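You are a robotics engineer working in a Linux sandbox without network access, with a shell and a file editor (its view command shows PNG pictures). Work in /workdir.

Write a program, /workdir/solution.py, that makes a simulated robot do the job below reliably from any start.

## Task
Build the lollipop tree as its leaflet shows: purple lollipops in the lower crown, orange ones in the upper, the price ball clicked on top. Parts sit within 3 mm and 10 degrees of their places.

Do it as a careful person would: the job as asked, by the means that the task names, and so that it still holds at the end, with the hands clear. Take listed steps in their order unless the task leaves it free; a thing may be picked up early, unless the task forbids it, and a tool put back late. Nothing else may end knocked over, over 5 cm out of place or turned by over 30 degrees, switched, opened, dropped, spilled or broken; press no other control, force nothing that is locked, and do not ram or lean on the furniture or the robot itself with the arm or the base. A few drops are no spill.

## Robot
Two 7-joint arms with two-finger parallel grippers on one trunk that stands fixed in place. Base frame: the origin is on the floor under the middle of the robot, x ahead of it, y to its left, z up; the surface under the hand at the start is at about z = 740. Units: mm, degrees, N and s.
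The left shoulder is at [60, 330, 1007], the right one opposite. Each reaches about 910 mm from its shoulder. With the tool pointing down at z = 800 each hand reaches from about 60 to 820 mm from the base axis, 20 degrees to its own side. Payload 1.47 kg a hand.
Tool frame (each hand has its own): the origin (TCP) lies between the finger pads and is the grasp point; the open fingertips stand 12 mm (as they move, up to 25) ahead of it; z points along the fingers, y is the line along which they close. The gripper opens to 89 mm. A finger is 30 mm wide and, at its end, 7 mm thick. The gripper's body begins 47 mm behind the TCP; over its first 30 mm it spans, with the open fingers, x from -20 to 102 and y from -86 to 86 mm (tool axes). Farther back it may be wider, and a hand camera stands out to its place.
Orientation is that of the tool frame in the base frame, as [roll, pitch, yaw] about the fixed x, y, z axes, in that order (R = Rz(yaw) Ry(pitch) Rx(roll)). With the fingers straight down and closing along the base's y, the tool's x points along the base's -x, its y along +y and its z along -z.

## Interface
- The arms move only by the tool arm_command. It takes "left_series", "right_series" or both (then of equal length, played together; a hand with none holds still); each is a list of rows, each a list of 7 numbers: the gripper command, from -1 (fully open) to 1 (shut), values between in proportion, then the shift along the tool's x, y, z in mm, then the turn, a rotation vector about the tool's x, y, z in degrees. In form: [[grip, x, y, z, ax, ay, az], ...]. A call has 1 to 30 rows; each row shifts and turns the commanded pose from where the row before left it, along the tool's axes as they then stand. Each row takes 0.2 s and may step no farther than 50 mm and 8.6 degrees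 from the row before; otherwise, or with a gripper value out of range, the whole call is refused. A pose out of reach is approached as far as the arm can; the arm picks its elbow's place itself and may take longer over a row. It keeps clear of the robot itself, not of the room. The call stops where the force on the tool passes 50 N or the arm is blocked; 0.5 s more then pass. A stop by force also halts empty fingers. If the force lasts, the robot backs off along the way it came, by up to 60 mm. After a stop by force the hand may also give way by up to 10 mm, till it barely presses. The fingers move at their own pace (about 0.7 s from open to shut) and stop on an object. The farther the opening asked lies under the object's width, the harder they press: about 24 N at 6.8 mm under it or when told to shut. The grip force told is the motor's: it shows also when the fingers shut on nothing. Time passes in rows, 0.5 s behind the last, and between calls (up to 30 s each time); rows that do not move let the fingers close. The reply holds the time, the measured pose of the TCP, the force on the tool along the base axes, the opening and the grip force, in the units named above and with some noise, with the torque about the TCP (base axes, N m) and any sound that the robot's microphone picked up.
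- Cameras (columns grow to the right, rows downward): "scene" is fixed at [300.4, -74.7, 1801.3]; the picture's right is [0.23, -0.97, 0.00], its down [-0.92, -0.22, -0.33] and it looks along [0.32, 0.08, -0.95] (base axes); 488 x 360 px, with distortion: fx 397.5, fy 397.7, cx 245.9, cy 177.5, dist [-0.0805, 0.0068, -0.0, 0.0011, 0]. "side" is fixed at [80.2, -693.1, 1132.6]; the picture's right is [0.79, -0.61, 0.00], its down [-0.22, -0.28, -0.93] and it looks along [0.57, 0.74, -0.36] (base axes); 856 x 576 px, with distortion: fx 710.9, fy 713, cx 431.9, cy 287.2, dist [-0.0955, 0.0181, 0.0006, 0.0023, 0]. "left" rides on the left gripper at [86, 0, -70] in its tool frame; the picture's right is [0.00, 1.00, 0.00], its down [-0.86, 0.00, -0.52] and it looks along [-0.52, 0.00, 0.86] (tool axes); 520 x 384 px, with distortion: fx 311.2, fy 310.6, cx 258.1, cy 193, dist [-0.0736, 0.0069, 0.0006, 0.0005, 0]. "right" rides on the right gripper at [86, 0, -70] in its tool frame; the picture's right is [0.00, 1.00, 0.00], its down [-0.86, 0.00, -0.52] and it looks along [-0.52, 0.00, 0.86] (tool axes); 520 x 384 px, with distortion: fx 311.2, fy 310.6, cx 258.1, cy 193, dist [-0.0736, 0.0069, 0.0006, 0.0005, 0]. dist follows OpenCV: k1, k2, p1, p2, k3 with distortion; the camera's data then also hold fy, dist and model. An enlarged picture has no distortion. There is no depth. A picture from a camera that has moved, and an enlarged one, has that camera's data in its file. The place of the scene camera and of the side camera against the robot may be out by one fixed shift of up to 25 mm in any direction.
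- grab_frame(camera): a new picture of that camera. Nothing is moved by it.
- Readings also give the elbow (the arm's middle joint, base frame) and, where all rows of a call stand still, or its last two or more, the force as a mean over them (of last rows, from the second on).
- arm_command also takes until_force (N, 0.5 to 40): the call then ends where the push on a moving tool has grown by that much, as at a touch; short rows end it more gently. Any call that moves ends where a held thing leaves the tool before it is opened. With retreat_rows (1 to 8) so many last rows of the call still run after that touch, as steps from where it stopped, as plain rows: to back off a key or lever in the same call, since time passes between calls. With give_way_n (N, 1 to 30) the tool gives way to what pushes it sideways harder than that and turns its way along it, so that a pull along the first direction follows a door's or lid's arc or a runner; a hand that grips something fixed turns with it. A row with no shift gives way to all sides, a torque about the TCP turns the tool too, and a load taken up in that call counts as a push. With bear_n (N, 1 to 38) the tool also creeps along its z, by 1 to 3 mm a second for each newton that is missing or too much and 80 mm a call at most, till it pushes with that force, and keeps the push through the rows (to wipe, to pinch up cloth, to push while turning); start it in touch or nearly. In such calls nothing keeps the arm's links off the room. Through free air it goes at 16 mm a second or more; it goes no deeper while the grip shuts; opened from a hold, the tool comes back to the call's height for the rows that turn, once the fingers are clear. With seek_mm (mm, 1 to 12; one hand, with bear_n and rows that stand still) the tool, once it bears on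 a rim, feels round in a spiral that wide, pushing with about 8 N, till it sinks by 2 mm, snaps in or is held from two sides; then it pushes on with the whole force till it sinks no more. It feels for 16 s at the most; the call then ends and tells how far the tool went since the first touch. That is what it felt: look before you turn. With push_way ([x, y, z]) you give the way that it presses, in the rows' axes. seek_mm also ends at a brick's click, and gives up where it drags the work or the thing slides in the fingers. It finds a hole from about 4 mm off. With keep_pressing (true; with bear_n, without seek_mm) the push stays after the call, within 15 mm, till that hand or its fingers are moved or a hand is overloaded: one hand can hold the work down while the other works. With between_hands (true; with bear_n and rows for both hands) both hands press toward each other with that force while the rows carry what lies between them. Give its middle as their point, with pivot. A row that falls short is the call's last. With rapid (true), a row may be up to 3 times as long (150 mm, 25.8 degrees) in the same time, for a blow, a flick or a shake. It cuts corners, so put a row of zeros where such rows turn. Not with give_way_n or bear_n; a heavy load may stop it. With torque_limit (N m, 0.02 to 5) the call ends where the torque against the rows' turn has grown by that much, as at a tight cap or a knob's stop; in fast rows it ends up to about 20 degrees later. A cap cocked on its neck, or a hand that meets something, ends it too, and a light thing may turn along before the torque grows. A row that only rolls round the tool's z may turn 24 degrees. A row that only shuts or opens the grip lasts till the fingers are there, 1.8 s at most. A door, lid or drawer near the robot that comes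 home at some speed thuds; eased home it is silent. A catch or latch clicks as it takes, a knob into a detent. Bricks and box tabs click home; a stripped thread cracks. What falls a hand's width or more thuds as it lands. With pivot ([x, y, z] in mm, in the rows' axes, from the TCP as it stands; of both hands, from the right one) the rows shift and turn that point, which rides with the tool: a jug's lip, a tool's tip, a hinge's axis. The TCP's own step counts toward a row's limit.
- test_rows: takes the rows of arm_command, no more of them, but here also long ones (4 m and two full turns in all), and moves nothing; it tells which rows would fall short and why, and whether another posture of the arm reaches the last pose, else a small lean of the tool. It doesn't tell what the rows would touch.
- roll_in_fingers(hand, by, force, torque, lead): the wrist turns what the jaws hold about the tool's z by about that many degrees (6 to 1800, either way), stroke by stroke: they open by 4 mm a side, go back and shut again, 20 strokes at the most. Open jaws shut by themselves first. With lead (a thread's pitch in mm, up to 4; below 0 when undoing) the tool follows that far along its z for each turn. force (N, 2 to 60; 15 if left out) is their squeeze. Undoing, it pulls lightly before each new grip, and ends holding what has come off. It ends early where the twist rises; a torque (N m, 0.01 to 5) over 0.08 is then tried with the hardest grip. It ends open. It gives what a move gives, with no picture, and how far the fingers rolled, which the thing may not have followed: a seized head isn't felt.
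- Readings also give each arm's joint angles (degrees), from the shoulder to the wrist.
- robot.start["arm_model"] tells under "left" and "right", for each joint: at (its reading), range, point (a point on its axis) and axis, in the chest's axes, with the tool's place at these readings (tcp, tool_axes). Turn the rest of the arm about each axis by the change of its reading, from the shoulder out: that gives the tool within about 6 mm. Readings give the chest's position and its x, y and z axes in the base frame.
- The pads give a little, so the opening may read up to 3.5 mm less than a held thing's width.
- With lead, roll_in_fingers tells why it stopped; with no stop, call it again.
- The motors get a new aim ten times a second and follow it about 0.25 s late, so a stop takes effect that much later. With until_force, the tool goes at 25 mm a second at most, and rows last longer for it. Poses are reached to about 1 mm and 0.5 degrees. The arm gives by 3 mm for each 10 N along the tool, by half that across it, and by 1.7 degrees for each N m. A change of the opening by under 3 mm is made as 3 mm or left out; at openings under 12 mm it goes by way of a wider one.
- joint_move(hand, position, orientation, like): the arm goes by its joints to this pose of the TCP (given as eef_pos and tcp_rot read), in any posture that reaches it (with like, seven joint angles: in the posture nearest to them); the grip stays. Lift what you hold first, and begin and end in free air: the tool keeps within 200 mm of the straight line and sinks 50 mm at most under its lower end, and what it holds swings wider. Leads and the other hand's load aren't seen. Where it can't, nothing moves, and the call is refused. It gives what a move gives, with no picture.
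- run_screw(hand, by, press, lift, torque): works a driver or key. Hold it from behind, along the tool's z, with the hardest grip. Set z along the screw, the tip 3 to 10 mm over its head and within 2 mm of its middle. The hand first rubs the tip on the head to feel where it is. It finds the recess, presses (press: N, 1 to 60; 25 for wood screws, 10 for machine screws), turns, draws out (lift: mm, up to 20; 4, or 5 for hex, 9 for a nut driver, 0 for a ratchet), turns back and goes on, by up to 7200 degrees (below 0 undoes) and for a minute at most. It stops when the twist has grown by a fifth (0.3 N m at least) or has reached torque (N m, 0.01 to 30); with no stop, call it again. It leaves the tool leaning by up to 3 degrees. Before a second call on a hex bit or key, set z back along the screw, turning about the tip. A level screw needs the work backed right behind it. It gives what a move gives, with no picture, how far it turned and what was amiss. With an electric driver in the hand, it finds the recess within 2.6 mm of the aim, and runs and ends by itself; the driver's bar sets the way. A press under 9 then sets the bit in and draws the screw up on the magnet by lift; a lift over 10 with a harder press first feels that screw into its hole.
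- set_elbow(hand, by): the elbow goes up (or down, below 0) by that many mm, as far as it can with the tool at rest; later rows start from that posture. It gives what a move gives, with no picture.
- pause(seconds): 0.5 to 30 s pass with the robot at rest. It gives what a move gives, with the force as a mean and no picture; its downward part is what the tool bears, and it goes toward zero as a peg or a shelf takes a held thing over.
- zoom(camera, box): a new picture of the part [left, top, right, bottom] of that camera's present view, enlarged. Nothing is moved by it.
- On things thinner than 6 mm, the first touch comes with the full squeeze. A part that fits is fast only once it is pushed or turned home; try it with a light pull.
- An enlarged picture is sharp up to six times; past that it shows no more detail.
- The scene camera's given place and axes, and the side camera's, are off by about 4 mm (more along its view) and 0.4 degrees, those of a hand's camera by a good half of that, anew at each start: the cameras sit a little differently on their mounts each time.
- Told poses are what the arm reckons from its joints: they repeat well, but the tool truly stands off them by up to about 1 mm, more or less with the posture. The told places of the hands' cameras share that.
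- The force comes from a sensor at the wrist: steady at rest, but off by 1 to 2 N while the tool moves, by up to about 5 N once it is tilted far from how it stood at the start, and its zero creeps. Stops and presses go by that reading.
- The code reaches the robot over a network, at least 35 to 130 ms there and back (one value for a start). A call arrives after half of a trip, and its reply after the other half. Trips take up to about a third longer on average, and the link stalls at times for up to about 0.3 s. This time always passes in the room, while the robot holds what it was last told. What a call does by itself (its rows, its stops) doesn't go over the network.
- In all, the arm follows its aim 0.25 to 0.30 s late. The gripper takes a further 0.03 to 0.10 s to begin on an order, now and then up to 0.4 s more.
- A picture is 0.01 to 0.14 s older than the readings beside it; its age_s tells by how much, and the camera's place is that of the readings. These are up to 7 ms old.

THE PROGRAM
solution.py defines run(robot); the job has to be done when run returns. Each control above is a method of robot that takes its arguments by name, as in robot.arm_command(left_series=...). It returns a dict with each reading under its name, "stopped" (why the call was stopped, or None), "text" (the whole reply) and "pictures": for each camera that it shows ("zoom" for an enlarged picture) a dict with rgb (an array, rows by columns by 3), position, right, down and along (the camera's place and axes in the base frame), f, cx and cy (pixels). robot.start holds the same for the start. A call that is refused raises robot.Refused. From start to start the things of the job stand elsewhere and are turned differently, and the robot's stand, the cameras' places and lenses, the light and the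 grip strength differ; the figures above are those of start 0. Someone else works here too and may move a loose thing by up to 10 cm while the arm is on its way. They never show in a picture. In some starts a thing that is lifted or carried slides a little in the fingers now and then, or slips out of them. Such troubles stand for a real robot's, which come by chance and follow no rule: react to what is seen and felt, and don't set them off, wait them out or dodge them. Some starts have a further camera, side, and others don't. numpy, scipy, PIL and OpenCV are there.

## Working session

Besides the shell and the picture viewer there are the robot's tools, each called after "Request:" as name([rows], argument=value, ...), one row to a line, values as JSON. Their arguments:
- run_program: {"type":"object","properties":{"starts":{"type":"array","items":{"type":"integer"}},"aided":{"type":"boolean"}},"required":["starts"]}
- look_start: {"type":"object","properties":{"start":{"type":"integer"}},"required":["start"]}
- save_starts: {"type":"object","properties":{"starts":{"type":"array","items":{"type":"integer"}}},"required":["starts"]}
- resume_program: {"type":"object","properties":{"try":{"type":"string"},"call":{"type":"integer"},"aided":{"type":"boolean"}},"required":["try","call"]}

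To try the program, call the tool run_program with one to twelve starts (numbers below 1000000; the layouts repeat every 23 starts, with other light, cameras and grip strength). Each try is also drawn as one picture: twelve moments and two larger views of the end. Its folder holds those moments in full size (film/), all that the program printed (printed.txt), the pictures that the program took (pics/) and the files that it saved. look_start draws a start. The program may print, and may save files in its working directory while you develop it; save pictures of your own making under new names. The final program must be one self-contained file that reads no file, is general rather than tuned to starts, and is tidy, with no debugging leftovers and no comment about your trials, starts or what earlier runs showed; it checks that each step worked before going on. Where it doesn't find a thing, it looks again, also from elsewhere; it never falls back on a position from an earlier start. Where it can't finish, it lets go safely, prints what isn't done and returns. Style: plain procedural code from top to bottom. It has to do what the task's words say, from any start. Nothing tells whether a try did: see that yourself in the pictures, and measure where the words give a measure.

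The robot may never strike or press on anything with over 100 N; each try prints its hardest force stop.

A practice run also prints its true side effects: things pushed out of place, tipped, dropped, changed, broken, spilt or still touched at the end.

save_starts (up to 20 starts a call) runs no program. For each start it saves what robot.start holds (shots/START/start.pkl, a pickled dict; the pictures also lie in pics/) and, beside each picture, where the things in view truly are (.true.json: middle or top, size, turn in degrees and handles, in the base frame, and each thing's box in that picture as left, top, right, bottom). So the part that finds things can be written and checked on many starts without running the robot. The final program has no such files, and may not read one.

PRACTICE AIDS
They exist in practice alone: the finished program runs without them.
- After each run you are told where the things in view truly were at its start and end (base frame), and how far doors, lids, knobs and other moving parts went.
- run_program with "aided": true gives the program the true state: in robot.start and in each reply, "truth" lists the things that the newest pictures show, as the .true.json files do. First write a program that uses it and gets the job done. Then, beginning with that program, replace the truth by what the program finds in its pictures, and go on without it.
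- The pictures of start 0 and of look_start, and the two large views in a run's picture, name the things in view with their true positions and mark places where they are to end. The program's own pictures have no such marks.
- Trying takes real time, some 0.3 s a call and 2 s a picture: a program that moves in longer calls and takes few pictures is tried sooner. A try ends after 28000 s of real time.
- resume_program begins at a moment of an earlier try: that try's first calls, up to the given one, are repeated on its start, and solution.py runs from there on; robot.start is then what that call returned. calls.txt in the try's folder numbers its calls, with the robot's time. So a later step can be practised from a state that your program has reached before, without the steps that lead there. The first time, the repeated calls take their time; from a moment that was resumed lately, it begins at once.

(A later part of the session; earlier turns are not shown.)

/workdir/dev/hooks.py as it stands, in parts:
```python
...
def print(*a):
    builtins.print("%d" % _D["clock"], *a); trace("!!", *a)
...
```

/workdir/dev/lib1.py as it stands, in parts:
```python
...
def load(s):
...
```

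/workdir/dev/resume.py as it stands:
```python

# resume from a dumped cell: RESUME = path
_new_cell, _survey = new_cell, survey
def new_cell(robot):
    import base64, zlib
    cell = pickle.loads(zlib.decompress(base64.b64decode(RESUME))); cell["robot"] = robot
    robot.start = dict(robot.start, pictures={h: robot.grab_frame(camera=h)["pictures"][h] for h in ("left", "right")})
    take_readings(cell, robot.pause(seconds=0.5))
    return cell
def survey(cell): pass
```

View /workdir/runs/020_start14/film.png

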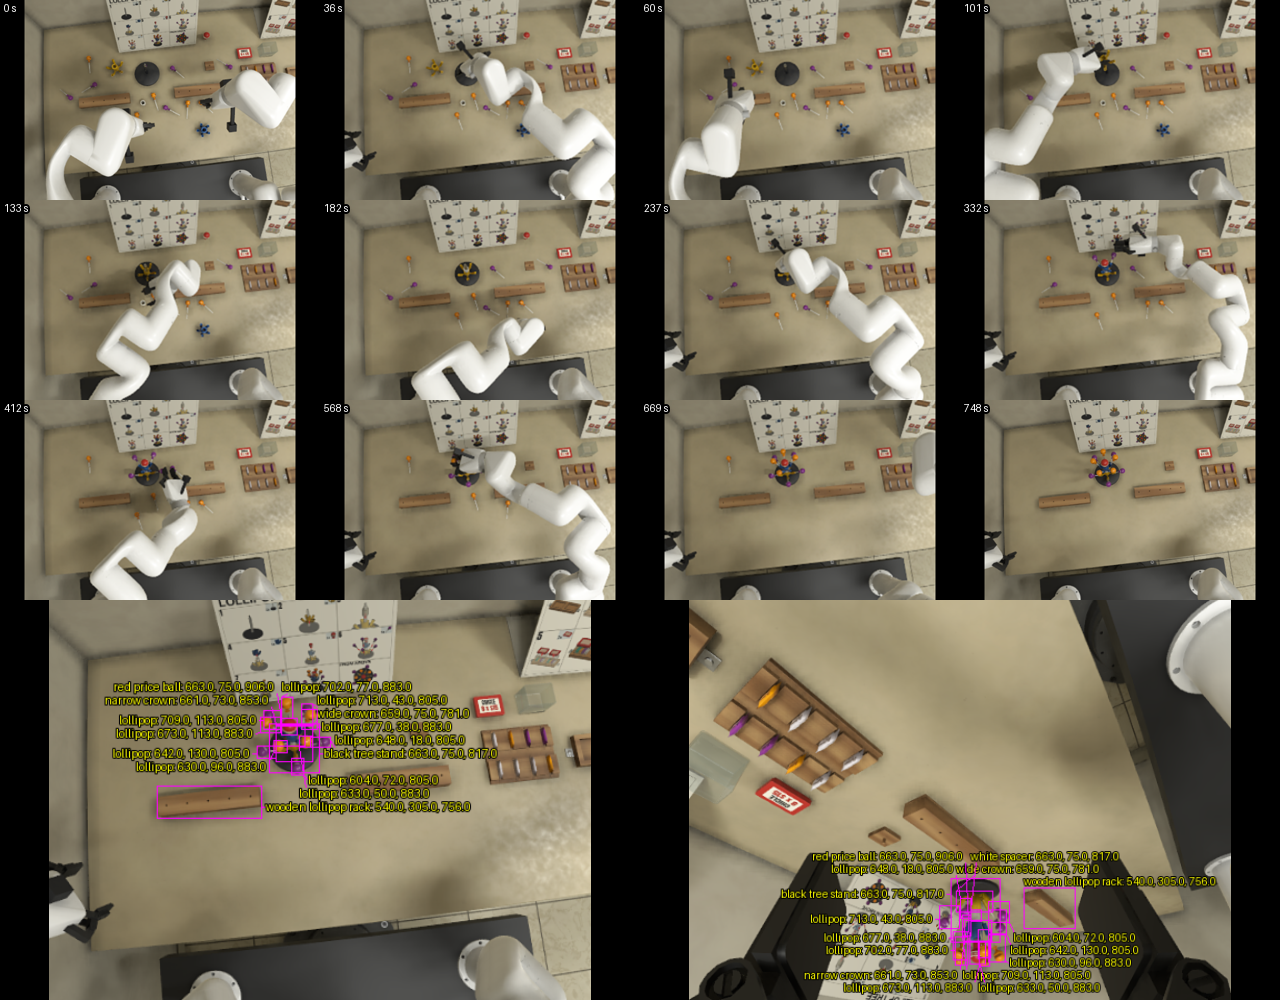

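Request:
run_program(starts=[16,17,18,19,20,21,22,23])

```text
start 16: the program ran to its end; ended at 741 s after 528 calls; force stops 0; side effects: none; picture: runs/021_start16/film.png
truly, at the start (base frame, mm): black tree stand middle [620.0, 122.0, 817.0], turned -89.0 degrees; wide crown middle [695.0, 339.0, 761.0], turned 137.0 degrees; lollipop middle [385.0, 225.0, 748.0], turned -75.0 degrees; lollipop middle [494.0, 143.0, 748.0], turned 156.0 degrees; lollipop middle [389.0, 492.0, 748.0], turned 102.0 degrees; lollipop middle [438.0, 13.0, 748.0], turned -73.0 degrees; lollipop middle [689.0, -118.0, 748.0], turned -25.0 degrees; narrow crown middle [633.0, -18.0, 761.0], turned 41.0 degrees; lollipop middle [470.0, 204.0, 748.0], turned 14.0 degrees; lollipop middle [629.0, 559.0, 748.0], turned 82.0 degrees; lollipop middle [748.0, 114.0, 748.0], turned -19.0 degrees; lollipop middle [379.0, -187.0, 748.0], turned 108.0 degrees; lollipop middle [435.0, -88.0, 748.0], turned 152.0 degrees; white spacer middle [673.0, 228.0, 755.0], turned 56.0 degrees; red price ball middle [627.0, -127.0, 764.0], turned -94.0 degrees; wooden lollipop rack middle [540.0, 355.0, 756.0], turned -90.0 degrees
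truly, at the end (base frame, mm): black tree stand middle [620.0, 122.0, 817.0], turned -89.0 degrees; wide crown middle [618.0, 125.0, 781.0], turned 124.0 degrees; lollipop middle [676.0, 101.0, 805.0], turned 175.0 degrees; lollipop middle [563.0, 105.0, 805.0], turned 29.0 degrees; lollipop middle [657.0, 168.0, 805.0], turned -3.0 degrees; lollipop middle [618.0, 63.0, 805.0], turned 72.0 degrees; lollipop middle [587.0, 170.0, 805.0], turned 94.0 degrees; narrow crown middle [618.0, 119.0, 853.0], turned 52.0 degrees; lollipop middle [658.0, 133.0, 883.0], turned -10.0 degrees; lollipop middle [622.0, 161.0, 883.0], turned 174.0 degrees; lollipop middle [642.0, 89.0, 883.0], turned 137.0 degrees; lollipop middle [584.0, 135.0, 883.0], turned 125.0 degrees; lollipop middle [596.0, 91.0, 883.0], turned 144.0 degrees; white spacer middle [620.0, 122.0, 817.0], turned 52.0 degrees; red price ball middle [620.0, 122.0, 906.0], turned -81.0 degrees; thick gum packet middle [541.0, -541.0, 758.0], turned 0.0 degrees
The tree is built.

start 17: the program ran to its end; ended at 771 s after 520 calls; force stops 0; side effects: none; picture: runs/021_start17/film.png
truly, at the start (base frame, mm): black tree stand middle [668.0, 107.0, 817.0], turned -12.0 degrees; wide crown middle [375.0, 214.0, 761.0], turned -167.0 degrees; lollipop middle [751.0, 292.0, 748.0], turned 154.0 degrees; lollipop middle [506.0, 186.0, 748.0], turned -52.0 degrees; lollipop middle [801.0, 185.0, 748.0], turned 44.0 degrees; lollipop middle [473.0, 54.0, 748.0], turned 150.0 degrees; lollipop middle [903.0, -209.0, 748.0], turned -132.0 degrees; narrow crown middle [721.0, -47.0, 761.0], turned -57.0 degrees; lollipop middle [680.0, 550.0, 748.0], turned -43.0 degrees; lollipop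 middle [663.0, 267.0, 748.0], turned 173.0 degrees; lollipop middle [427.0, -60.0, 748.0], turned 89.0 degrees; lollipop middle [473.0, -201.0, 748.0], turned 148.0 degrees; lollipop middle [488.0, -336.0, 748.0], turned 100.0 degrees; white spacer middle [753.0, 424.0, 755.0], turned 92.0 degrees; red price ball middle [797.0, -129.0, 757.0], turned 148.0 degrees; wooden lollipop rack middle [590.0, -135.0, 756.0], turned -90.0 degrees
truly, at the end (base frame, mm): black tree stand middle [668.0, 107.0, 817.0], turned -12.0 degrees; wide crown middle [669.0, 103.0, 781.0], turned -85.0 degrees; lollipop middle [630.0, 152.0, 805.0], turned -34.0 degrees; lollipop middle [699.0, 158.0, 805.0], turned 43.0 degrees; lollipop middle [614.0, 85.0, 805.0], turned -128.0 degrees; lollipop middle [726.0, 94.0, 805.0], turned 137.0 degrees; lollipop middle [673.0, 49.0, 805.0], turned 79.0 degrees; narrow crown middle [666.0, 108.0, 853.0], turned -13.0 degrees; lollipop middle [648.0, 74.0, 883.0], turned 147.0 degrees; lollipop middle [665.0, 147.0, 883.0], turned -11.0 degrees; lollipop middle [694.0, 78.0, 883.0], turned 40.0 degrees; lollipop middle [630.0, 117.0, 883.0], turned 130.0 degrees; lollipop middle [705.0, 122.0, 883.0], turned 113.0 degrees; white spacer middle [668.0, 107.0, 817.0], turned 131.0 degrees; red price ball middle [668.0, 107.0, 906.0], turned -83.0 degrees; thick gum packet middle [591.0, -541.0, 758.0], turned 0.0 degrees
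The tree is built.

start 18: the program ran to its end; ended at 787 s after 535 calls; force stops 0; side effects: none; picture: runs/021_start18/film.png
truly, at the start (base frame, mm): black tree stand middle [675.0, 20.0, 817.0], turned -158.0 degrees; wide crown middle [639.0, 320.0, 761.0], turned -178.0 degrees; lollipop middle [721.0, 459.0, 748.0], turned 23.0 degrees; lollipop middle [709.0, 175.0, 748.0], turned -69.0 degrees; lollipop middle [653.0, 152.0, 748.0], turned -179.0 degrees; lollipop middle [817.0, -273.0, 748.0], turned 70.0 degrees; lollipop middle [732.0, -115.0, 748.0], turned 85.0 degrees; narrow crown middle [635.0, -133.0, 761.0], turned 169.0 degrees; lollipop middle [642.0, 434.0, 748.0], turned -124.0 degrees; lollipop middle [420.0, 309.0, 748.0], turned -38.0 degrees; lollipop middle [765.0, 185.0, 748.0], turned 22.0 degrees; lollipop middle [355.0, -79.0, 748.0], turned -77.0 degrees; lollipop middle [603.0, -188.0, 748.0], turned -12.0 degrees; white spacer middle [484.0, 102.0, 755.0], turned -85.0 degrees; red price ball middle [740.0, -200.0, 764.0], turned -49.0 degrees; thick gum packet middle [541.0, -591.0, 758.0], turned 0.0 degrees
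truly, at the end (base frame, mm): black tree stand middle [675.0, 20.0, 817.0], turned -157.0 degrees; wide crown middle [673.0, 23.0, 781.0], turned 129.0 degrees; lollipop middle [679.0, -39.0, 805.0], turned 109.0 degrees; lollipop middle [708.0, 69.0, 805.0], turned 41.0 degrees; lollipop middle [733.0, 5.0, 805.0], turned 40.0 degrees; lollipop middle [620.0, -1.0, 805.0], turned -45.0 degrees; lollipop middle [639.0, 66.0, 805.0], turned 14.0 degrees; narrow crown middle [678.0, 21.0, 853.0], turned -157.0 degrees; lollipop middle [712.0, 34.0, 883.0], turned 117.0 degrees; lollipop middle [701.0, -10.0, 883.0], turned 62.0 degrees; lollipop middle [655.0, -14.0, 883.0], turned 127.0 degrees; lollipop middle [672.0, 59.0, 883.0], turned -11.0 degrees; lollipop middle [637.0, 29.0, 883.0], turned 41.0 degrees; white spacer middle [676.0, 20.0, 817.0], turned -159.0 degrees; red price ball middle [675.0, 20.0, 906.0], turned -24.0 degrees; wooden lollipop rack middle [540.0, 305.0, 756.0], turned -90.0 degrees
Trying again: the orange lollipop can't be taken as planned
The tree is built.

start 19: the program ran to its end; ended at 869 s after 645 calls; force stops 0; side effects: none; picture: runs/021_start19/film.png
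truly, at the start (base frame, mm): black tree stand middle [609.0, 63.0, 817.0], turned -144.0 degrees; wide crown middle [659.0, 230.0, 761.0], turned -86.0 degrees; lollipop middle [439.0, 299.0, 748.0], turned 169.0 degrees; lollipop middle [435.0, 492.0, 748.0], turned -103.0 degrees; lollipop middle [786.0, 360.0, 748.0], turned 34.0 degrees; lollipop middle [627.0, -90.0, 748.0], turned 146.0 degrees; lollipop middle [618.0, -362.0, 748.0], turned -160.0 degrees; narrow crown middle [726.0, -127.0, 761.0], turned -158.0 degrees; lollipop middle [442.0, 204.0, 748.0], turned 172.0 degrees; lollipop middle [658.0, 363.0, 748.0], turned -111.0 degrees; lollipop middle [744.0, 62.0, 748.0], turned 59.0 degrees; lollipop middle [534.0, -375.0, 748.0], turned -136.0 degrees; lollipop middle [776.0, -245.0, 748.0], turned 22.0 degrees; white spacer middle [664.0, 460.0, 755.0], turned -34.0 degrees; red price ball middle [384.0, -253.0, 764.0], turned -21.0 degrees; wooden lollipop rack middle [540.0, -185.0, 756.0], turned -90.0 degrees
truly, at the end (base frame, mm): black tree stand middle [609.0, 63.0, 817.0], turned -144.0 degrees; wide crown middle [610.0, 67.0, 781.0], turned 76.0 degrees; lollipop middle [560.0, 95.0, 805.0], turned 132.0 degrees; lollipop middle [631.0, 8.0, 805.0], turned 127.0 degrees; lollipop middle [564.0, 26.0, 805.0], turned -111.0 degrees; lollipop middle [668.0, 67.0, 805.0], turned -161.0 degrees; lollipop middle [624.0, 120.0, 805.0], turned 105.0 degrees; narrow crown middle [612.0, 65.0, 853.0], turned -140.0 degrees; lollipop middle [595.0, 99.0, 883.0], turned -29.0 degrees; lollipop middle [639.0, 88.0, 883.0], turned 125.0 degrees; lollipop middle [570.0, 61.0, 883.0], turned 138.0 degrees; lollipop middle [643.0, 42.0, 883.0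], turned -162.0 degrees; lollipop middle [600.0, 25.0, 883.0], turned -171.0 degrees; white spacer middle [609.0, 63.0, 817.0], turned 148.0 degrees; red price ball middle [609.0, 63.0, 906.0], turned 21.0 degrees; wooden lollipop rack middle [540.0, 305.0, 756.0], turned -90.0 degrees
Trying again: the fingers didn't close on the narrow crown
Trying again: the narrow crown isn't where it was
The tree is built.

start 20: the program ran to its end; ended at 695 s after 495 calls; force stops 0; side effects: none; picture: runs/021_start20/film.png
truly, at the start (base frame, mm): black tree stand middle [432.0, 20.0, 817.0], turned -89.0 degrees; wide crown middle [670.0, 156.0, 761.0], turned -90.0 degrees; lollipop middle [664.0, 390.0, 748.0], turned 143.0 degrees; lollipop middle [635.0, 72.0, 748.0], turned -92.0 degrees; lollipop middle [554.0, -29.0, 748.0], turned -3.0 degrees; lollipop middle [604.0, -129.0, 748.0], turned 179.0 degrees; lollipop middle [674.0, -96.0, 748.0], turned -175.0 degrees; narrow crown middle [396.0, -133.0, 761.0], turned 122.0 degrees; lollipop middle [696.0, 289.0, 748.0], turned 123.0 degrees; lollipop middle [744.0, 15.0, 748.0], turned 62.0 degrees; lollipop middle [615.0, -234.0, 748.0], turned -31.0 degrees; lollipop middle [399.0, -323.0, 748.0], turned 24.0 degrees; lollipop middle [737.0, -125.0, 748.0], turned 168.0 degrees; white spacer middle [593.0, 198.0, 755.0], turned 173.0 degrees; red price ball middle [627.0, -437.0, 764.0], turned -40.0 degrees; wooden lollipop rack middle [540.0, -285.0, 756.0], turned -90.0 degrees
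truly, at the end (base frame, mm): black tree stand middle [432.0, 20.0, 817.0], turned -89.0 degrees; wide crown middle [428.0, 19.0, 781.0], turned -161.0 degrees; lollipop middle [433.0, -39.0, 805.0], turned 120.0 degrees; lollipop middle [489.0, 2.0, 805.0], turned -33.0 degrees; lollipop middle [467.0, 68.0, 805.0], turned 5.0 degrees; lollipop middle [376.0, 1.0, 805.0], turned -146.0 degrees; lollipop middle [397.0, 67.0, 805.0], turned -83.0 degrees; narrow crown middle [435.0, 21.0, 853.0], turned -161.0 degrees; lollipop middle [432.0, 59.0, 883.0], turned 176.0 degrees; lollipop middle [395.0, 32.0, 883.0], turned -108.0 degrees; lollipop middle [470.0, 32.0, 883.0], turned 45.0 degrees; lollipop middle [456.0, -12.0, 883.0], turned -134.0 degrees; lollipop middle [410.0, -12.0, 883.0], turned 54.0 degrees; white spacer middle [432.0, 20.0, 817.0], turned -89.0 degrees; red price ball middle [432.0, 20.0, 906.0], turned 25.0 degrees; wooden lollipop rack middle [540.0, 205.0, 756.0], turned -90.0 degrees
The tree is built.

start 21: the program ran to its end; ended at 730 s after 499 calls; force stops 0; side effects: none; picture: runs/021_start21/film.png
truly, at the start (base frame, mm): black tree stand middle [475.0, 3.0, 817.0], turned -59.0 degrees; wide crown middle [720.0, 20.0, 761.0], turned 4.0 degrees; lollipop middle [626.0, 426.0, 748.0], turned 67.0 degrees; lollipop middle [651.0, 353.0, 748.0], turned -44.0 degrees; lollipop middle [762.0, 333.0, 748.0], turned -152.0 degrees; lollipop middle [436.0, -344.0, 748.0], turned -79.0 degrees; lollipop middle [616.0, -66.0, 748.0], turned 29.0 degrees; narrow crown middle [696.0, -223.0, 761.0], turned 36.0 degrees; lollipop middle [407.0, 142.0, 748.0], turned -156.0 degrees; lollipop middle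 [715.0, 159.0, 748.0], turned 172.0 degrees; lollipop middle [496.0, -356.0, 766.0], turned 87.0 degrees; lollipop middle [855.0, -242.0, 748.0], turned 134.0 degrees; lollipop middle [428.0, -190.0, 748.0], turned -179.0 degrees; white spacer middle [387.0, 278.0, 755.0], turned 87.0 degrees; red price ball middle [552.0, -418.0, 764.0], turned 93.0 degrees; wooden lollipop rack middle [540.0, -235.0, 756.0], turned -90.0 degrees
truly, at the end (base frame, mm): black tree stand middle [518.0, -25.0, 817.0], turned -60.0 degrees; wide crown middle [522.0, -24.0, 781.0], turned 19.0 degrees; lollipop middle [462.0, -7.0, 805.0], turned -167.0 degrees; lollipop middle [554.0, -72.0, 805.0], turned 111.0 degrees; lollipop middle [484.0, -73.0, 805.0], turned 85.0 degrees; lollipop middle [517.0, 34.0, 805.0], turned 61.0 degrees; lollipop middle [574.0, -6.0, 805.0], turned -177.0 degrees; narrow crown middle [521.0, -26.0, 853.0], turned 163.0 degrees; lollipop middle [519.0, -64.0, 883.0], turned 61.0 degrees; lollipop middle [541.0, 7.0, 883.0], turned -35.0 degrees; lollipop middle [496.0, -356.0, 766.0], turned 87.0 degrees; lollipop middle [495.0, 7.0, 883.0], turned -20.0 degrees; lollipop middle [556.0, -36.0, 883.0], turned 88.0 degrees; white spacer middle [518.0, -25.0, 817.0], turned 91.0 degrees; red price ball middle [518.0, -25.0, 906.0], turned 148.0 degrees; wooden lollipop rack middle [540.0, 255.0, 756.0], turned -90.0 degrees
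Trying again: the orange lollipop slipped out of the fingers
Trying again: the orange lollipop can't be taken as planned
Trying again: no orange lollipop can be taken
Trying again: no orange lollipop can be taken
Trying again: no orange lollipop can be taken
Trying again: no orange lollipop can be taken
Trying again: no orange lollipop can be taken
Trying again: no orange lollipop can be taken
Trying again: no orange lollipop can be taken
Trying again: no orange lollipop can be taken
Not done: orange lollipop

start 22: the program ran to its end; ended at 788 s after 523 calls; force stops 0; side effects: none; picture: runs/021_start22/film.png
truly, at the start (base frame, mm): black tree stand middle [589.0, 57.0, 817.0], turned -86.0 degrees; wide crown middle [805.0, 343.0, 761.0], turned 20.0 degrees; lollipop middle [496.0, 534.0, 748.0], turned 58.0 degrees; lollipop middle [601.0, 187.0, 748.0], turned 3.0 degrees; lollipop middle [428.0, 162.0, 748.0], turned 0.0 degrees; lollipop middle [701.0, 28.0, 748.0], turned -75.0 degrees; lollipop middle [690.0, -174.0, 748.0], turned 21.0 degrees; narrow crown middle [432.0, -10.0, 761.0], turned 79.0 degrees; lollipop middle [665.0, 491.0, 748.0], turned -21.0 degrees; lollipop middle [339.0, 203.0, 748.0], turned -162.0 degrees; lollipop middle [692.0, -140.0, 748.0], turned -165.0 degrees; lollipop middle [618.0, -167.0, 748.0], turned 109.0 degrees; lollipop middle [644.0, -61.0, 748.0], turned 69.0 degrees; white spacer middle [598.0, 476.0, 755.0], turned -3.0 degrees; red price ball middle [558.0, -376.0, 764.0], turned 65.0 degrees; wooden lollipop rack middle [540.0, -185.0, 756.0], turned -90.0 degrees
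truly, at the end (base frame, mm): black tree stand middle [589.0, 57.0, 817.0], turned -86.0 degrees; wide crown middle [590.0, 53.0, 781.0], turned -86.0 degrees; lollipop middle [594.0, -2.0, 805.0], turned 124.0 degrees; lollipop middle [535.0, 34.0, 805.0], turned 34.0 degrees; lollipop middle [647.0, 43.0, 805.0], turned 16.0 degrees; lollipop middle [621.0, 107.0, 805.0], turned 43.0 degrees; lollipop middle [552.0, 102.0, 805.0], turned 75.0 degrees; narrow crown middle [588.0, 54.0, 853.0], turned 58.0 degrees; lollipop middle [626.0, 72.0, 883.0], turned 117.0 degrees; lollipop middle [615.0, 27.0, 883.0], turned 45.0 degrees; lollipop middle [586.0, 96.0, 883.0], turned -179.0 degrees; lollipop middle [551.0, 66.0, 883.0], turned 42.0 degrees; lollipop middle [569.0, 24.0, 883.0], turned -170.0 degrees; white spacer middle [590.0, 57.0, 817.0], turned -86.0 degrees; red price ball middle [589.0, 57.0, 906.0], turned -4.0 degrees; wooden lollipop rack middle [540.0, 305.0, 756.0], turned -90.0 degrees
The tree is built.

start 23: the program ran to its end; ended at 791 s after 530 calls; force stops 0; side effects: none; picture: runs/021_start23/film.png
truly, at the start (base frame, mm): black tree stand middle [599.0, 36.0, 817.0], turned -172.0 degrees; wide crown middle [651.0, 480.0, 761.0], turned -82.0 degrees; lollipop middle [692.0, 186.0, 748.0], turned 14.0 degrees; lollipop middle [759.0, 397.0, 748.0], turned -3.0 degrees; lollipop middle [358.0, 375.0, 748.0], turned -176.0 degrees; lollipop middle [451.0, -316.0, 748.0], turned -41.0 degrees; lollipop middle [626.0, -347.0, 748.0], turned 26.0 degrees; narrow crown middle [412.0, 51.0, 761.0], turned -91.0 degrees; lollipop middle [470.0, 247.0, 748.0], turned -12.0 degrees; lollipop middle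 [544.0, 143.0, 748.0], turned 58.0 degrees; lollipop middle [701.0, -107.0, 748.0], turned -42.0 degrees; lollipop middle [410.0, -108.0, 748.0], turned -4.0 degrees; lollipop middle [585.0, -114.0, 748.0], turned 161.0 degrees; white spacer middle [647.0, 278.0, 755.0], turned 31.0 degrees; red price ball middle [779.0, -138.0, 757.0], turned 167.0 degrees; wooden lollipop rack middle [540.0, 305.0, 756.0], turned -90.0 degrees
truly, at the end (base frame, mm): black tree stand middle [680.0, 25.0, 817.0], turned -171.0 degrees; wide crown middle [676.0, 25.0, 781.0], turned -172.0 degrees; lollipop middle [722.0, 67.0, 805.0], turned 15.0 degrees; lollipop middle [670.0, -33.0, 805.0], turned 65.0 degrees; lollipop middle [654.0, 78.0, 805.0], turned 146.0 degrees; lollipop middle [732.0, -2.0, 805.0], turned 137.0 degrees; lollipop middle [622.0, 16.0, 805.0], turned 24.0 degrees; narrow crown middle [681.0, 28.0, 853.0], turned -100.0 degrees; lollipop middle [697.0, -10.0, 883.0], turned -149.0 degrees; lollipop middle [645.0, 43.0, 883.0], turned 51.0 degrees; lollipop middle [719.0, 31.0, 883.0], turned 103.0 degrees; lollipop middle [687.0, 64.0, 883.0], turned -5.0 degrees; lollipop middle [652.0, -2.0, 883.0], turned 135.0 degrees; white spacer middle [680.0, 25.0, 817.0], turned -28.0 degrees; red price ball middle [680.0, 25.0, 906.0], turned -6.0 degrees; wooden lollipop rack middle [540.0, 305.0, 756.0], turned -90.0 degrees
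The tree is built.
```

View /workdir/runs/021_start21/film.png

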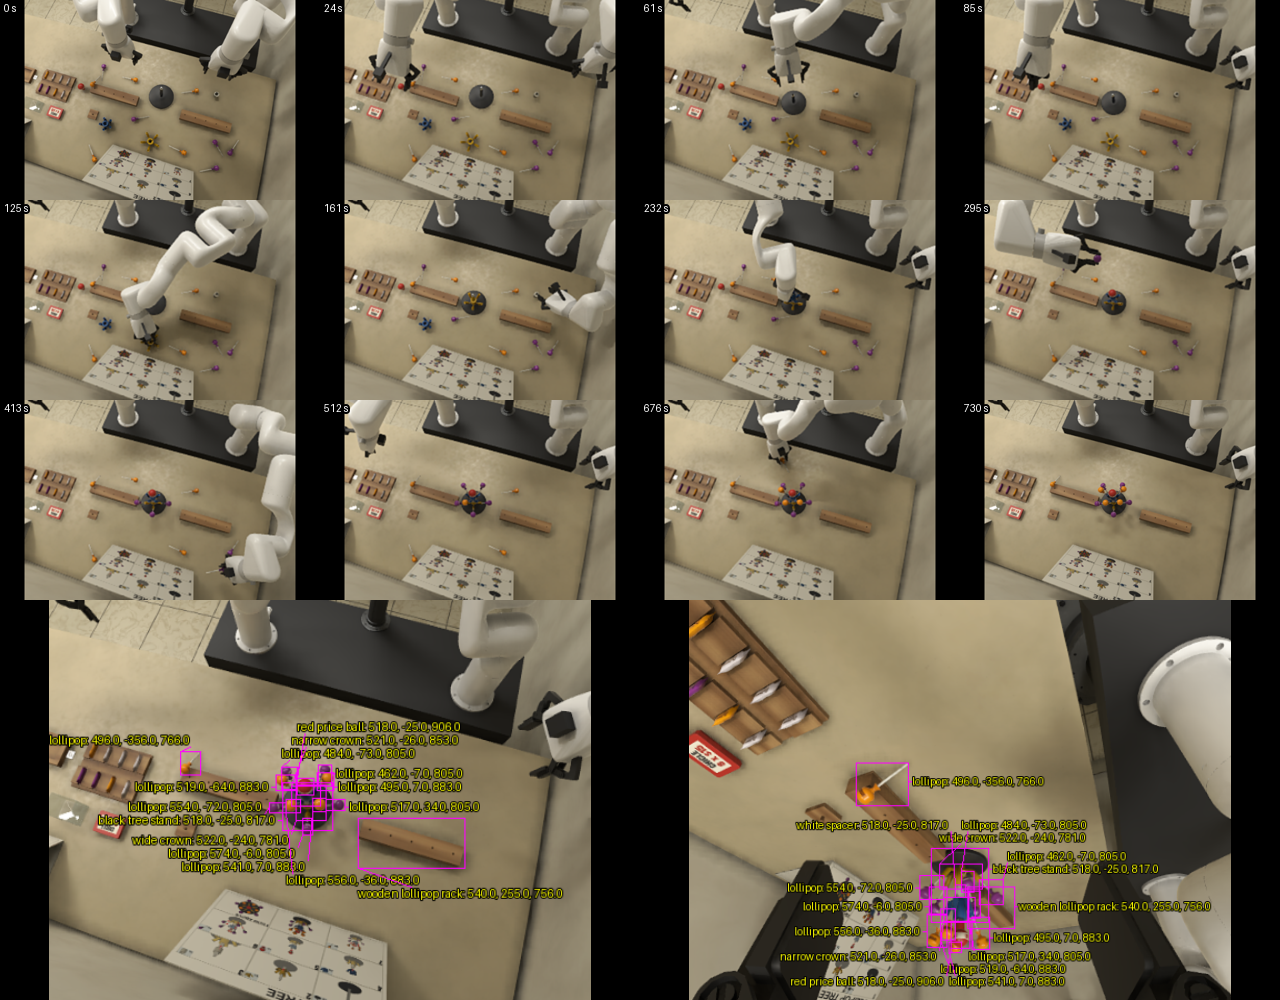

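```bash
cd /workdir; cp -r src old/src_c; ls runs/021_start21 runs/021_start21/film; ls runs/021_start21/pics | wc -l; ls runs/021_start21/pics | grep png | tail -30; tail -40 runs/021_start21/calls.txt | cut -c1-200; cat dev/hooks.py
```

```text
runs/021_start21:
calls.txt
film
film.png
pics
printed.txt
solution.py

runs/021_start21/film:
00_0s.png
01_24s.png
02_61s.png
03_85s.png
04_125s.png
05_161s.png
06_232s.png
07_295s.png
08_413s.png
09_512s.png
10_676s.png
11_730s.png
416
469_zoom.png
470_zoom.png
471_zoom.png
473_zoom.png
474_zoom.png
475_zoom.png
477_zoom.png
478_zoom.png
479_zoom.png
483_zoom.png
486_zoom.png
487_zoom.png
493_zoom.png
500_zoom.png
508_zoom.png
514_zoom.png
521_zoom.png
524_zoom.png
525_zoom.png
526_zoom.png
528_zoom.png
529_zoom.png
530_zoom.png
532_zoom.png
533_zoom.png
534_zoom.png
537_zoom.png
540_zoom.png
541_zoom.png
547_zoom.png
459 658.3 s zoom
460 660.8 s joint_move
461 663.1 s joint_move
462 664.2 s arm_command
463 665.2 s arm_command
464 668.9 s joint_move
465 669.0 s zoom
466 670.3 s arm_command
467 672.1 s arm_command
468 675.7 s arm_command
469 676.6 s arm_command
470 679.4 s arm_command
471 679.4 s zoom
472 681.7 s joint_move
473 683.4 s joint_move
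474 683.4 s zoom
475 684.0 s zoom
476 684.1 s zoom
477 686.1 s arm_command
478 686.2 s zoom
479 686.6 s zoom
480 686.7 s zoom
481 687.6 s arm_command
482 687.7 s zoom
483 688.2 s zoom
484 688.4 s zoom
485 689.4 s arm_command
486 694.9 s arm_command
487 694.9 s zoom
488 696.0 s arm_command
489 697.8 s arm_command
490 697.9 s zoom
491 698.0 s zoom
492 716.9 s joint_move
493 718.1 s arm_command
494 720.3 s arm_command
495 722.7 s joint_move
496 722.7 s zoom
497 728.3 s joint_move
498 729.5 s arm_command


import pickle, time, os, builtins
_D = {"n": 0, "clock": 0, "truth": [], "calls": 0}
def _fmt(a):
    if isinstance(a, np.ndarray) and a.ndim: return "[" + " ".join("%.1f" % v for v in a.ravel()) + "]"
    return "%.2f" % a if isinstance(a, (float, np.floating, np.ndarray)) else str(a)
def print(*a):
    builtins.print("%d" % _D["clock"], *a); trace("!!", *a)
def trace(*a, view=None, show=(), dump=None, **more):
    tag = ""
    os.makedirs("dbg", exist_ok=True)
    if view is not None:
        _D["n"] += 1; tag = " #%d" % _D["n"]
        vs = [dict({k: v[k] for k in ("told", "camera", "lens", "distortion", "fingers")}, colour=v["arm"]["table colour"], hand=v["arm"]["name"])
              for v in (view if isinstance(view, list) else [view])]
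        pickle.dump(dict(label=a[0], views=vs, show=show, truth=_D["truth"], **more), open("dbg/%d.pkl" % _D["n"], "wb"))
    if dump is not None:
        pickle.dump(dict(dump, robot=None, holds={}), open("dbg/cell%d.pkl" % _D["calls"], "wb"))
    open("trace.txt", "a").write("%d/%d " % (_D["clock"], _D["calls"]) + " ".join(map(_fmt, a)) + tag + "\n")
def describe(plan):
    if 'aside' in plan: return 'NUDGE %s %.1f' % (plan['arm']['name'], plan['cost'])
    t = plan['path'][-1]; h = inv(t) @ plan['part']['pose']
    return (f"{plan['arm']['name'][0]} {plan['onward'].__name__[5:].upper() + ' ' if plan['onward'] is not plan_seating else ''}c{plan['cost']:.1f} at {plan['part']['pose'][:2,3].astype(int)} w{plan['width']:.0f}/{plan['opening']:.0f} "
            f"a{np.degrees(np.arctan2(-h[0,2],-h[2,2])):.0f} sk{np.degrees(np.arcsin(h[1,2])):.0f} o{h[[0,2],3].round()} roll{np.degrees(np.arcsin(t[2,1])):.0f}")
def trace_truth(cell, part, seat):
    if "truth" not in cell["robot"].start: return
    T = [t for h in ("left", "right") for t in cell["robot"].grab_frame(camera=h)["truth"]]
    z = -35.4 if part["kind"] in CROWN_OF else -6.1 if part["kind"] == "price ball" else SHAPES[part["kind"]]["middle"][2]
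    m = spot(seat, 0, 0, z)
    T = [t for t in T if part["kind"].split()[-1] in t["name"]]
    if T:
        t = min(T, key=lambda t: length(np.array(t["centre"]) - m))
        trace(" TRUTH", np.array(t["centre"]), t.get("tilt"), "off", (np.array(t["centre"]) - m) @ seat[:3, :3])
def trace_end(cell):
    trace("END", dump=cell)
    for arm in cell["arms"].values():
        if cell["stand"]:
            v = look(cell, arm, place(cell["stand"]["pose"], turned([(70, 0), (95, 110), (60, 215)], 6)))
            cv2.imwrite("end_%s.jpg" % arm["name"], np.clip(v["image"][..., ::-1] * 150, 0, 255).astype(np.uint8))
class dev_wrap:
    def __init__(s, r): s.r = r; s.start = r.start; s.Refused = r.Refused
    def __getattr__(s, name):
        def call(**k):
            rep = getattr(s.r, name)(**k); _D["calls"] += 1
            _D["clock"] = rep.get("clock", _D["clock"]); _D["truth"] = rep.get("truth", _D["truth"])
            if rep.get("heard") or (rep.get("stopped") and "changed by as much" not in rep["stopped"]): trace("  <", name, (rep.get("stopped") or "")[:150], rep.get("heard") or "")
            return rep
        return call
```

```bash
cd /workdir && cat mont.py | head -30; ls runs/020_start13/film runs/021_start19/film; cat dev/lib2.py; cat res.sh; cat dev/ed.py
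```

```text
import sys,glob
from PIL import Image, ImageDraw
def mont(files,out,cols=3,w=None):
    ims=[Image.open(f).convert('RGB') for f in files]
    if w: ims=[i.resize((w,int(i.height*w/i.width)),Image.LANCZOS) for i in ims]
    W=max(i.width for i in ims);H=max(i.height for i in ims)
    rows=(len(ims)+cols-1)//cols
    M=Image.new('RGB',(W*cols,H*rows))
    for k,i in enumerate(ims):
        M.paste(i,((k%cols)*W,(k//cols)*H))
        ImageDraw.Draw(M).text(((k%cols)*W+3,(k//cols)*H+3),files[k].split('/')[-1],fill=(0,255,0))
    M.save(out)
if __name__=='__main__':
    mont(sys.argv[4:],sys.argv[1],int(sys.argv[2]),int(sys.argv[3]) or None)
runs/020_start13/film:
00_0s.png
01_23s.png
02_62s.png
03_88s.png
04_111s.png
05_170s.png
06_213s.png
07_299s.png
08_377s.png
09_473s.png
10_650s.png
11_720s.png

runs/021_start19/film:
00_0s.png
01_36s.png
02_73s.png
03_96s.png
04_141s.png
05_200s.png
06_282s.png
07_391s.png
08_544s.png
09_637s.png
10_748s.png
11_869s.png
import sys,json,os; sys.path.insert(0,'/workdir/dev')
from lib1 import *
_idx={}
def rundir(r): return glob.glob('/workdir/runs/%s'%r.replace(':','_start'))[0]+'/'
def rec(r,n):
    R=rundir(r)
    if R not in _idx:
        fs=sorted(glob.glob(R+'pics/*.json'),key=lambda f:int(f.split('/')[-1].split('_')[0]));fs=[f for f in fs if 'true' not in f];js=[json.load(open(f)) for f in fs]
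        _idx[R]=(fs,np.array([j['position']+j['right']+[j['f'],j['cx'],j['cy']] for j in js]))
    d=pickle.load(open(R+'dbg/%d.pkl'%n,'rb'));fs,K=_idx[R]
    for v in d['views']:
        k=np.r_[v['told'][:3,3],v['told'][:3,0],v['lens'][0,0],v['lens'][:2,2]];e=np.abs(K-k).sum(1);i=np.argmin(e)
        if e[i]>1: print('no pic',n,e[i])
        rgb=np.array(Image.open(fs[i][:-4]+'png').convert('RGB'))
        v['image']=cv2.GaussianBlur((rgb/v['colour']*TABLE_COLOUR).astype(np.float32),(0,0),.7)
    return d
def cellof(r,n): return pickle.load(open(rundir(r)+'dbg/cell%d.pkl'%n,'rb'))
def sweep_views(r):
    R=rundir(r);c=pickle.load(open(sorted(glob.glob(R+'dbg/cell*.pkl'))[0],'rb'));V=[]
    fs=[f for f in sorted(glob.glob(R+'pics/0[0-3]?_[lr]*.json')) if '000' not in f and 'true' not in f]
    for f in fs:
        j=json.load(open(f));j['rgb']=np.array(Image.open(f[:-4]+'png').convert('RGB'));a=c['arms'][f.split('_')[-1][:-5]]
        a['opening']=0;v=make_view(a,j);v['fingers']=moved(v['told']@inv(camera_in_tool()),finger_solids(0))
        if not V or length(V[-1]['told'][:3,3]-v['told'][:3,3])>1: V.append(v)
    return c,V[:6]
if __name__=='__main__':
    ims=[]
    for a in sys.argv[1:]:
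        if ':' in a: r=a;continue
        d=rec(r,int(a))
        for v in d['views']:
            im=u8(v['image'])
            for kind,pose,*bl in d['show']: draw(v,kind,pose,im,bl[0] if bl else ())
            cv2.putText(im,'%s %s %s'%(r,a,d['label']),(4,22),0,.7,(0,0,255),2);ims.append(im)
    sheet(ims,min(3,len(ims)) if len(ims)!=4 else 2,w=None if len(ims)<=6 else 440)
#!/bin/bash
# usage: res.sh 017:4 458  -> solution.py that goes on from that dumped cell
cd /workdir; python3 -c "
import base64,zlib,sys
print('RESUME =',base64.b64encode(zlib.compress(open('runs/%s/dbg/cell%s.pkl'%(sys.argv[1].replace(':','_start'),sys.argv[2]),'rb').read())))" $1 $2 > /tmp/res.py
./build.sh dev/hooks.py /tmp/res.py dev/resume.py $3
def sub(p,*pairs):
    p='/workdir/src/'+p;s=open(p).read()
    for a,b in zip(pairs[::2],pairs[1::2]):
        assert s.count(a)==1,(p,a,s.count(a))
        s=s.replace(a,b)
    open(p,'w').write(s)
def cut(p,a,b,new):
    p='/workdir/src/'+p;s=open(p).read();i=s.index(a);j=s.index(b,i) if b else len(s);open(p,'w').write(s[:i]+new+s[j:])
```

```bash
cd /workdir && cat dev/lib1.py dev/resume.py; python3 - <<'EOF'
import json,glob,numpy as np
for r,p in (('020_start13',[744,-179,761]),('021_start19',[726,-127,761])):
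    for f in sorted(glob.glob('/workdir/runs/%s/pics/*.json'%r)):
        j=json.load(open(f)); d=np.array(p)-j['position']
        if np.linalg.norm(d)<330 and d@j['along']/np.linalg.norm(d)>.9 and int(f.split('/')[-1][:3])<230: print(r,f.split('/')[-1],np.round(j['position']),round(j['f']))
EOF
```

```text
import sys,pickle,glob,time; sys.path.insert(0,'/workdir/dev')
from S import *
import S
from PIL import Image
np.set_printoptions(precision=2,suppress=True,linewidth=170)
def load(s):
    f=sorted(glob.glob(f'/workdir/runs/00[67]_start{s}/rec.pkl'))[-1]
    rec,truth=pickle.load(open(f,'rb'))
    st=pickle.load(open(f'/workdir/shots/{s}/start.pkl','rb'))
    cell={'arms':{h:dict(arm_links(st,h),name=h,mount=np.eye(4),load=None) for h in('left','right')},'room':[],'clutter':[],'parts':[],'stand':None}
    take_readings(cell,st)
    for h,a in cell['arms'].items():
        p=[r for r in rec if r[1]==h][0][2]
        a['table colour']=np.median(p['rgb'][20:260,60:-60].reshape(-1,3),0)
    out=[]
    for label,h,p,tool,op in rec:
        a=cell['arms'][h];a['tool']=tool;a['opening']=op
        v=make_view(a,p);v['hand']=h;v['rgb']=p['rgb'];out.append((label,v))
    return cell,out,truth
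def u8(im,g=150): return np.clip(im*g,0,255).astype(np.uint8)
def sheet(ims,cols,out='/tmp/o.png',w=None):
    if w: ims=[cv2.resize(i,(w,int(w*i.shape[0]/i.shape[1])),interpolation=cv2.INTER_AREA) for i in ims]
    H=max(i.shape[0] for i in ims);W=max(i.shape[1] for i in ims);R=-(-len(ims)//cols)
    o=np.zeros((R*H,cols*W,3),np.uint8)
    for k,i in enumerate(ims):
        if i.ndim==2:i=np.dstack([i]*3)
        o[k//cols*H:k//cols*H+i.shape[0],k%cols*W:k%cols*W+i.shape[1]]=i
    Image.fromarray(o).save(out)
def draw(v,kind,pose,im=None,blockers=(),txt=None):
    im=u8(v['image']) if im is None else im
    P,n,o,c,px=edges_of(v,kind,pose,0.8,blockers)
    m=ramp(c,0.05,0.3)*ramp(np.abs(o)-0.6*px,0.8,0.3)
    for p,k in zip(project(v,P),m): cv2.circle(im,(int(p[0]*16),int(p[1]*16)),22,(0,255,0) if k>.5 else (255,0,0),-1,shift=4)
    if txt: cv2.putText(im,txt,(5,30),0,1,(0,0,255),2)
    return im

# resume from a dumped cell: RESUME = path
_new_cell, _survey = new_cell, survey
def new_cell(robot):
    import base64, zlib
    cell = pickle.loads(zlib.decompress(base64.b64decode(RESUME))); cell["robot"] = robot
    robot.start = dict(robot.start, pictures={h: robot.grab_frame(camera=h)["pictures"][h] for h in ("left", "right")})
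    take_readings(cell, robot.pause(seconds=0.5))
    return cell
def survey(cell): pass
020_start13 152_zoom.json [ 804. -163.  943.] 667
020_start13 163_zoom.json [ 804. -161.  944.] 667
020_start13 171_zoom.json [ 834. -236.  958.] 689
020_start13 178_zoom.json [ 834. -235.  960.] 404
021_start19 154_zoom.json [ 724. -130.  972.] 728
021_start19 163_zoom.json [ 725. -130.  972.] 728
021_start19 171_zoom.json [726. -73. 972.] 731
021_start19 178_zoom.json [726. -72. 972.] 415
```

```bash
cd /workdir && python3 mont.py /tmp/o.png 3 400 runs/020_start13/pics/{152,163,171}_zoom.png runs/021_start19/pics/{154,163,171}_zoom.png
```

```text
(no output)
```

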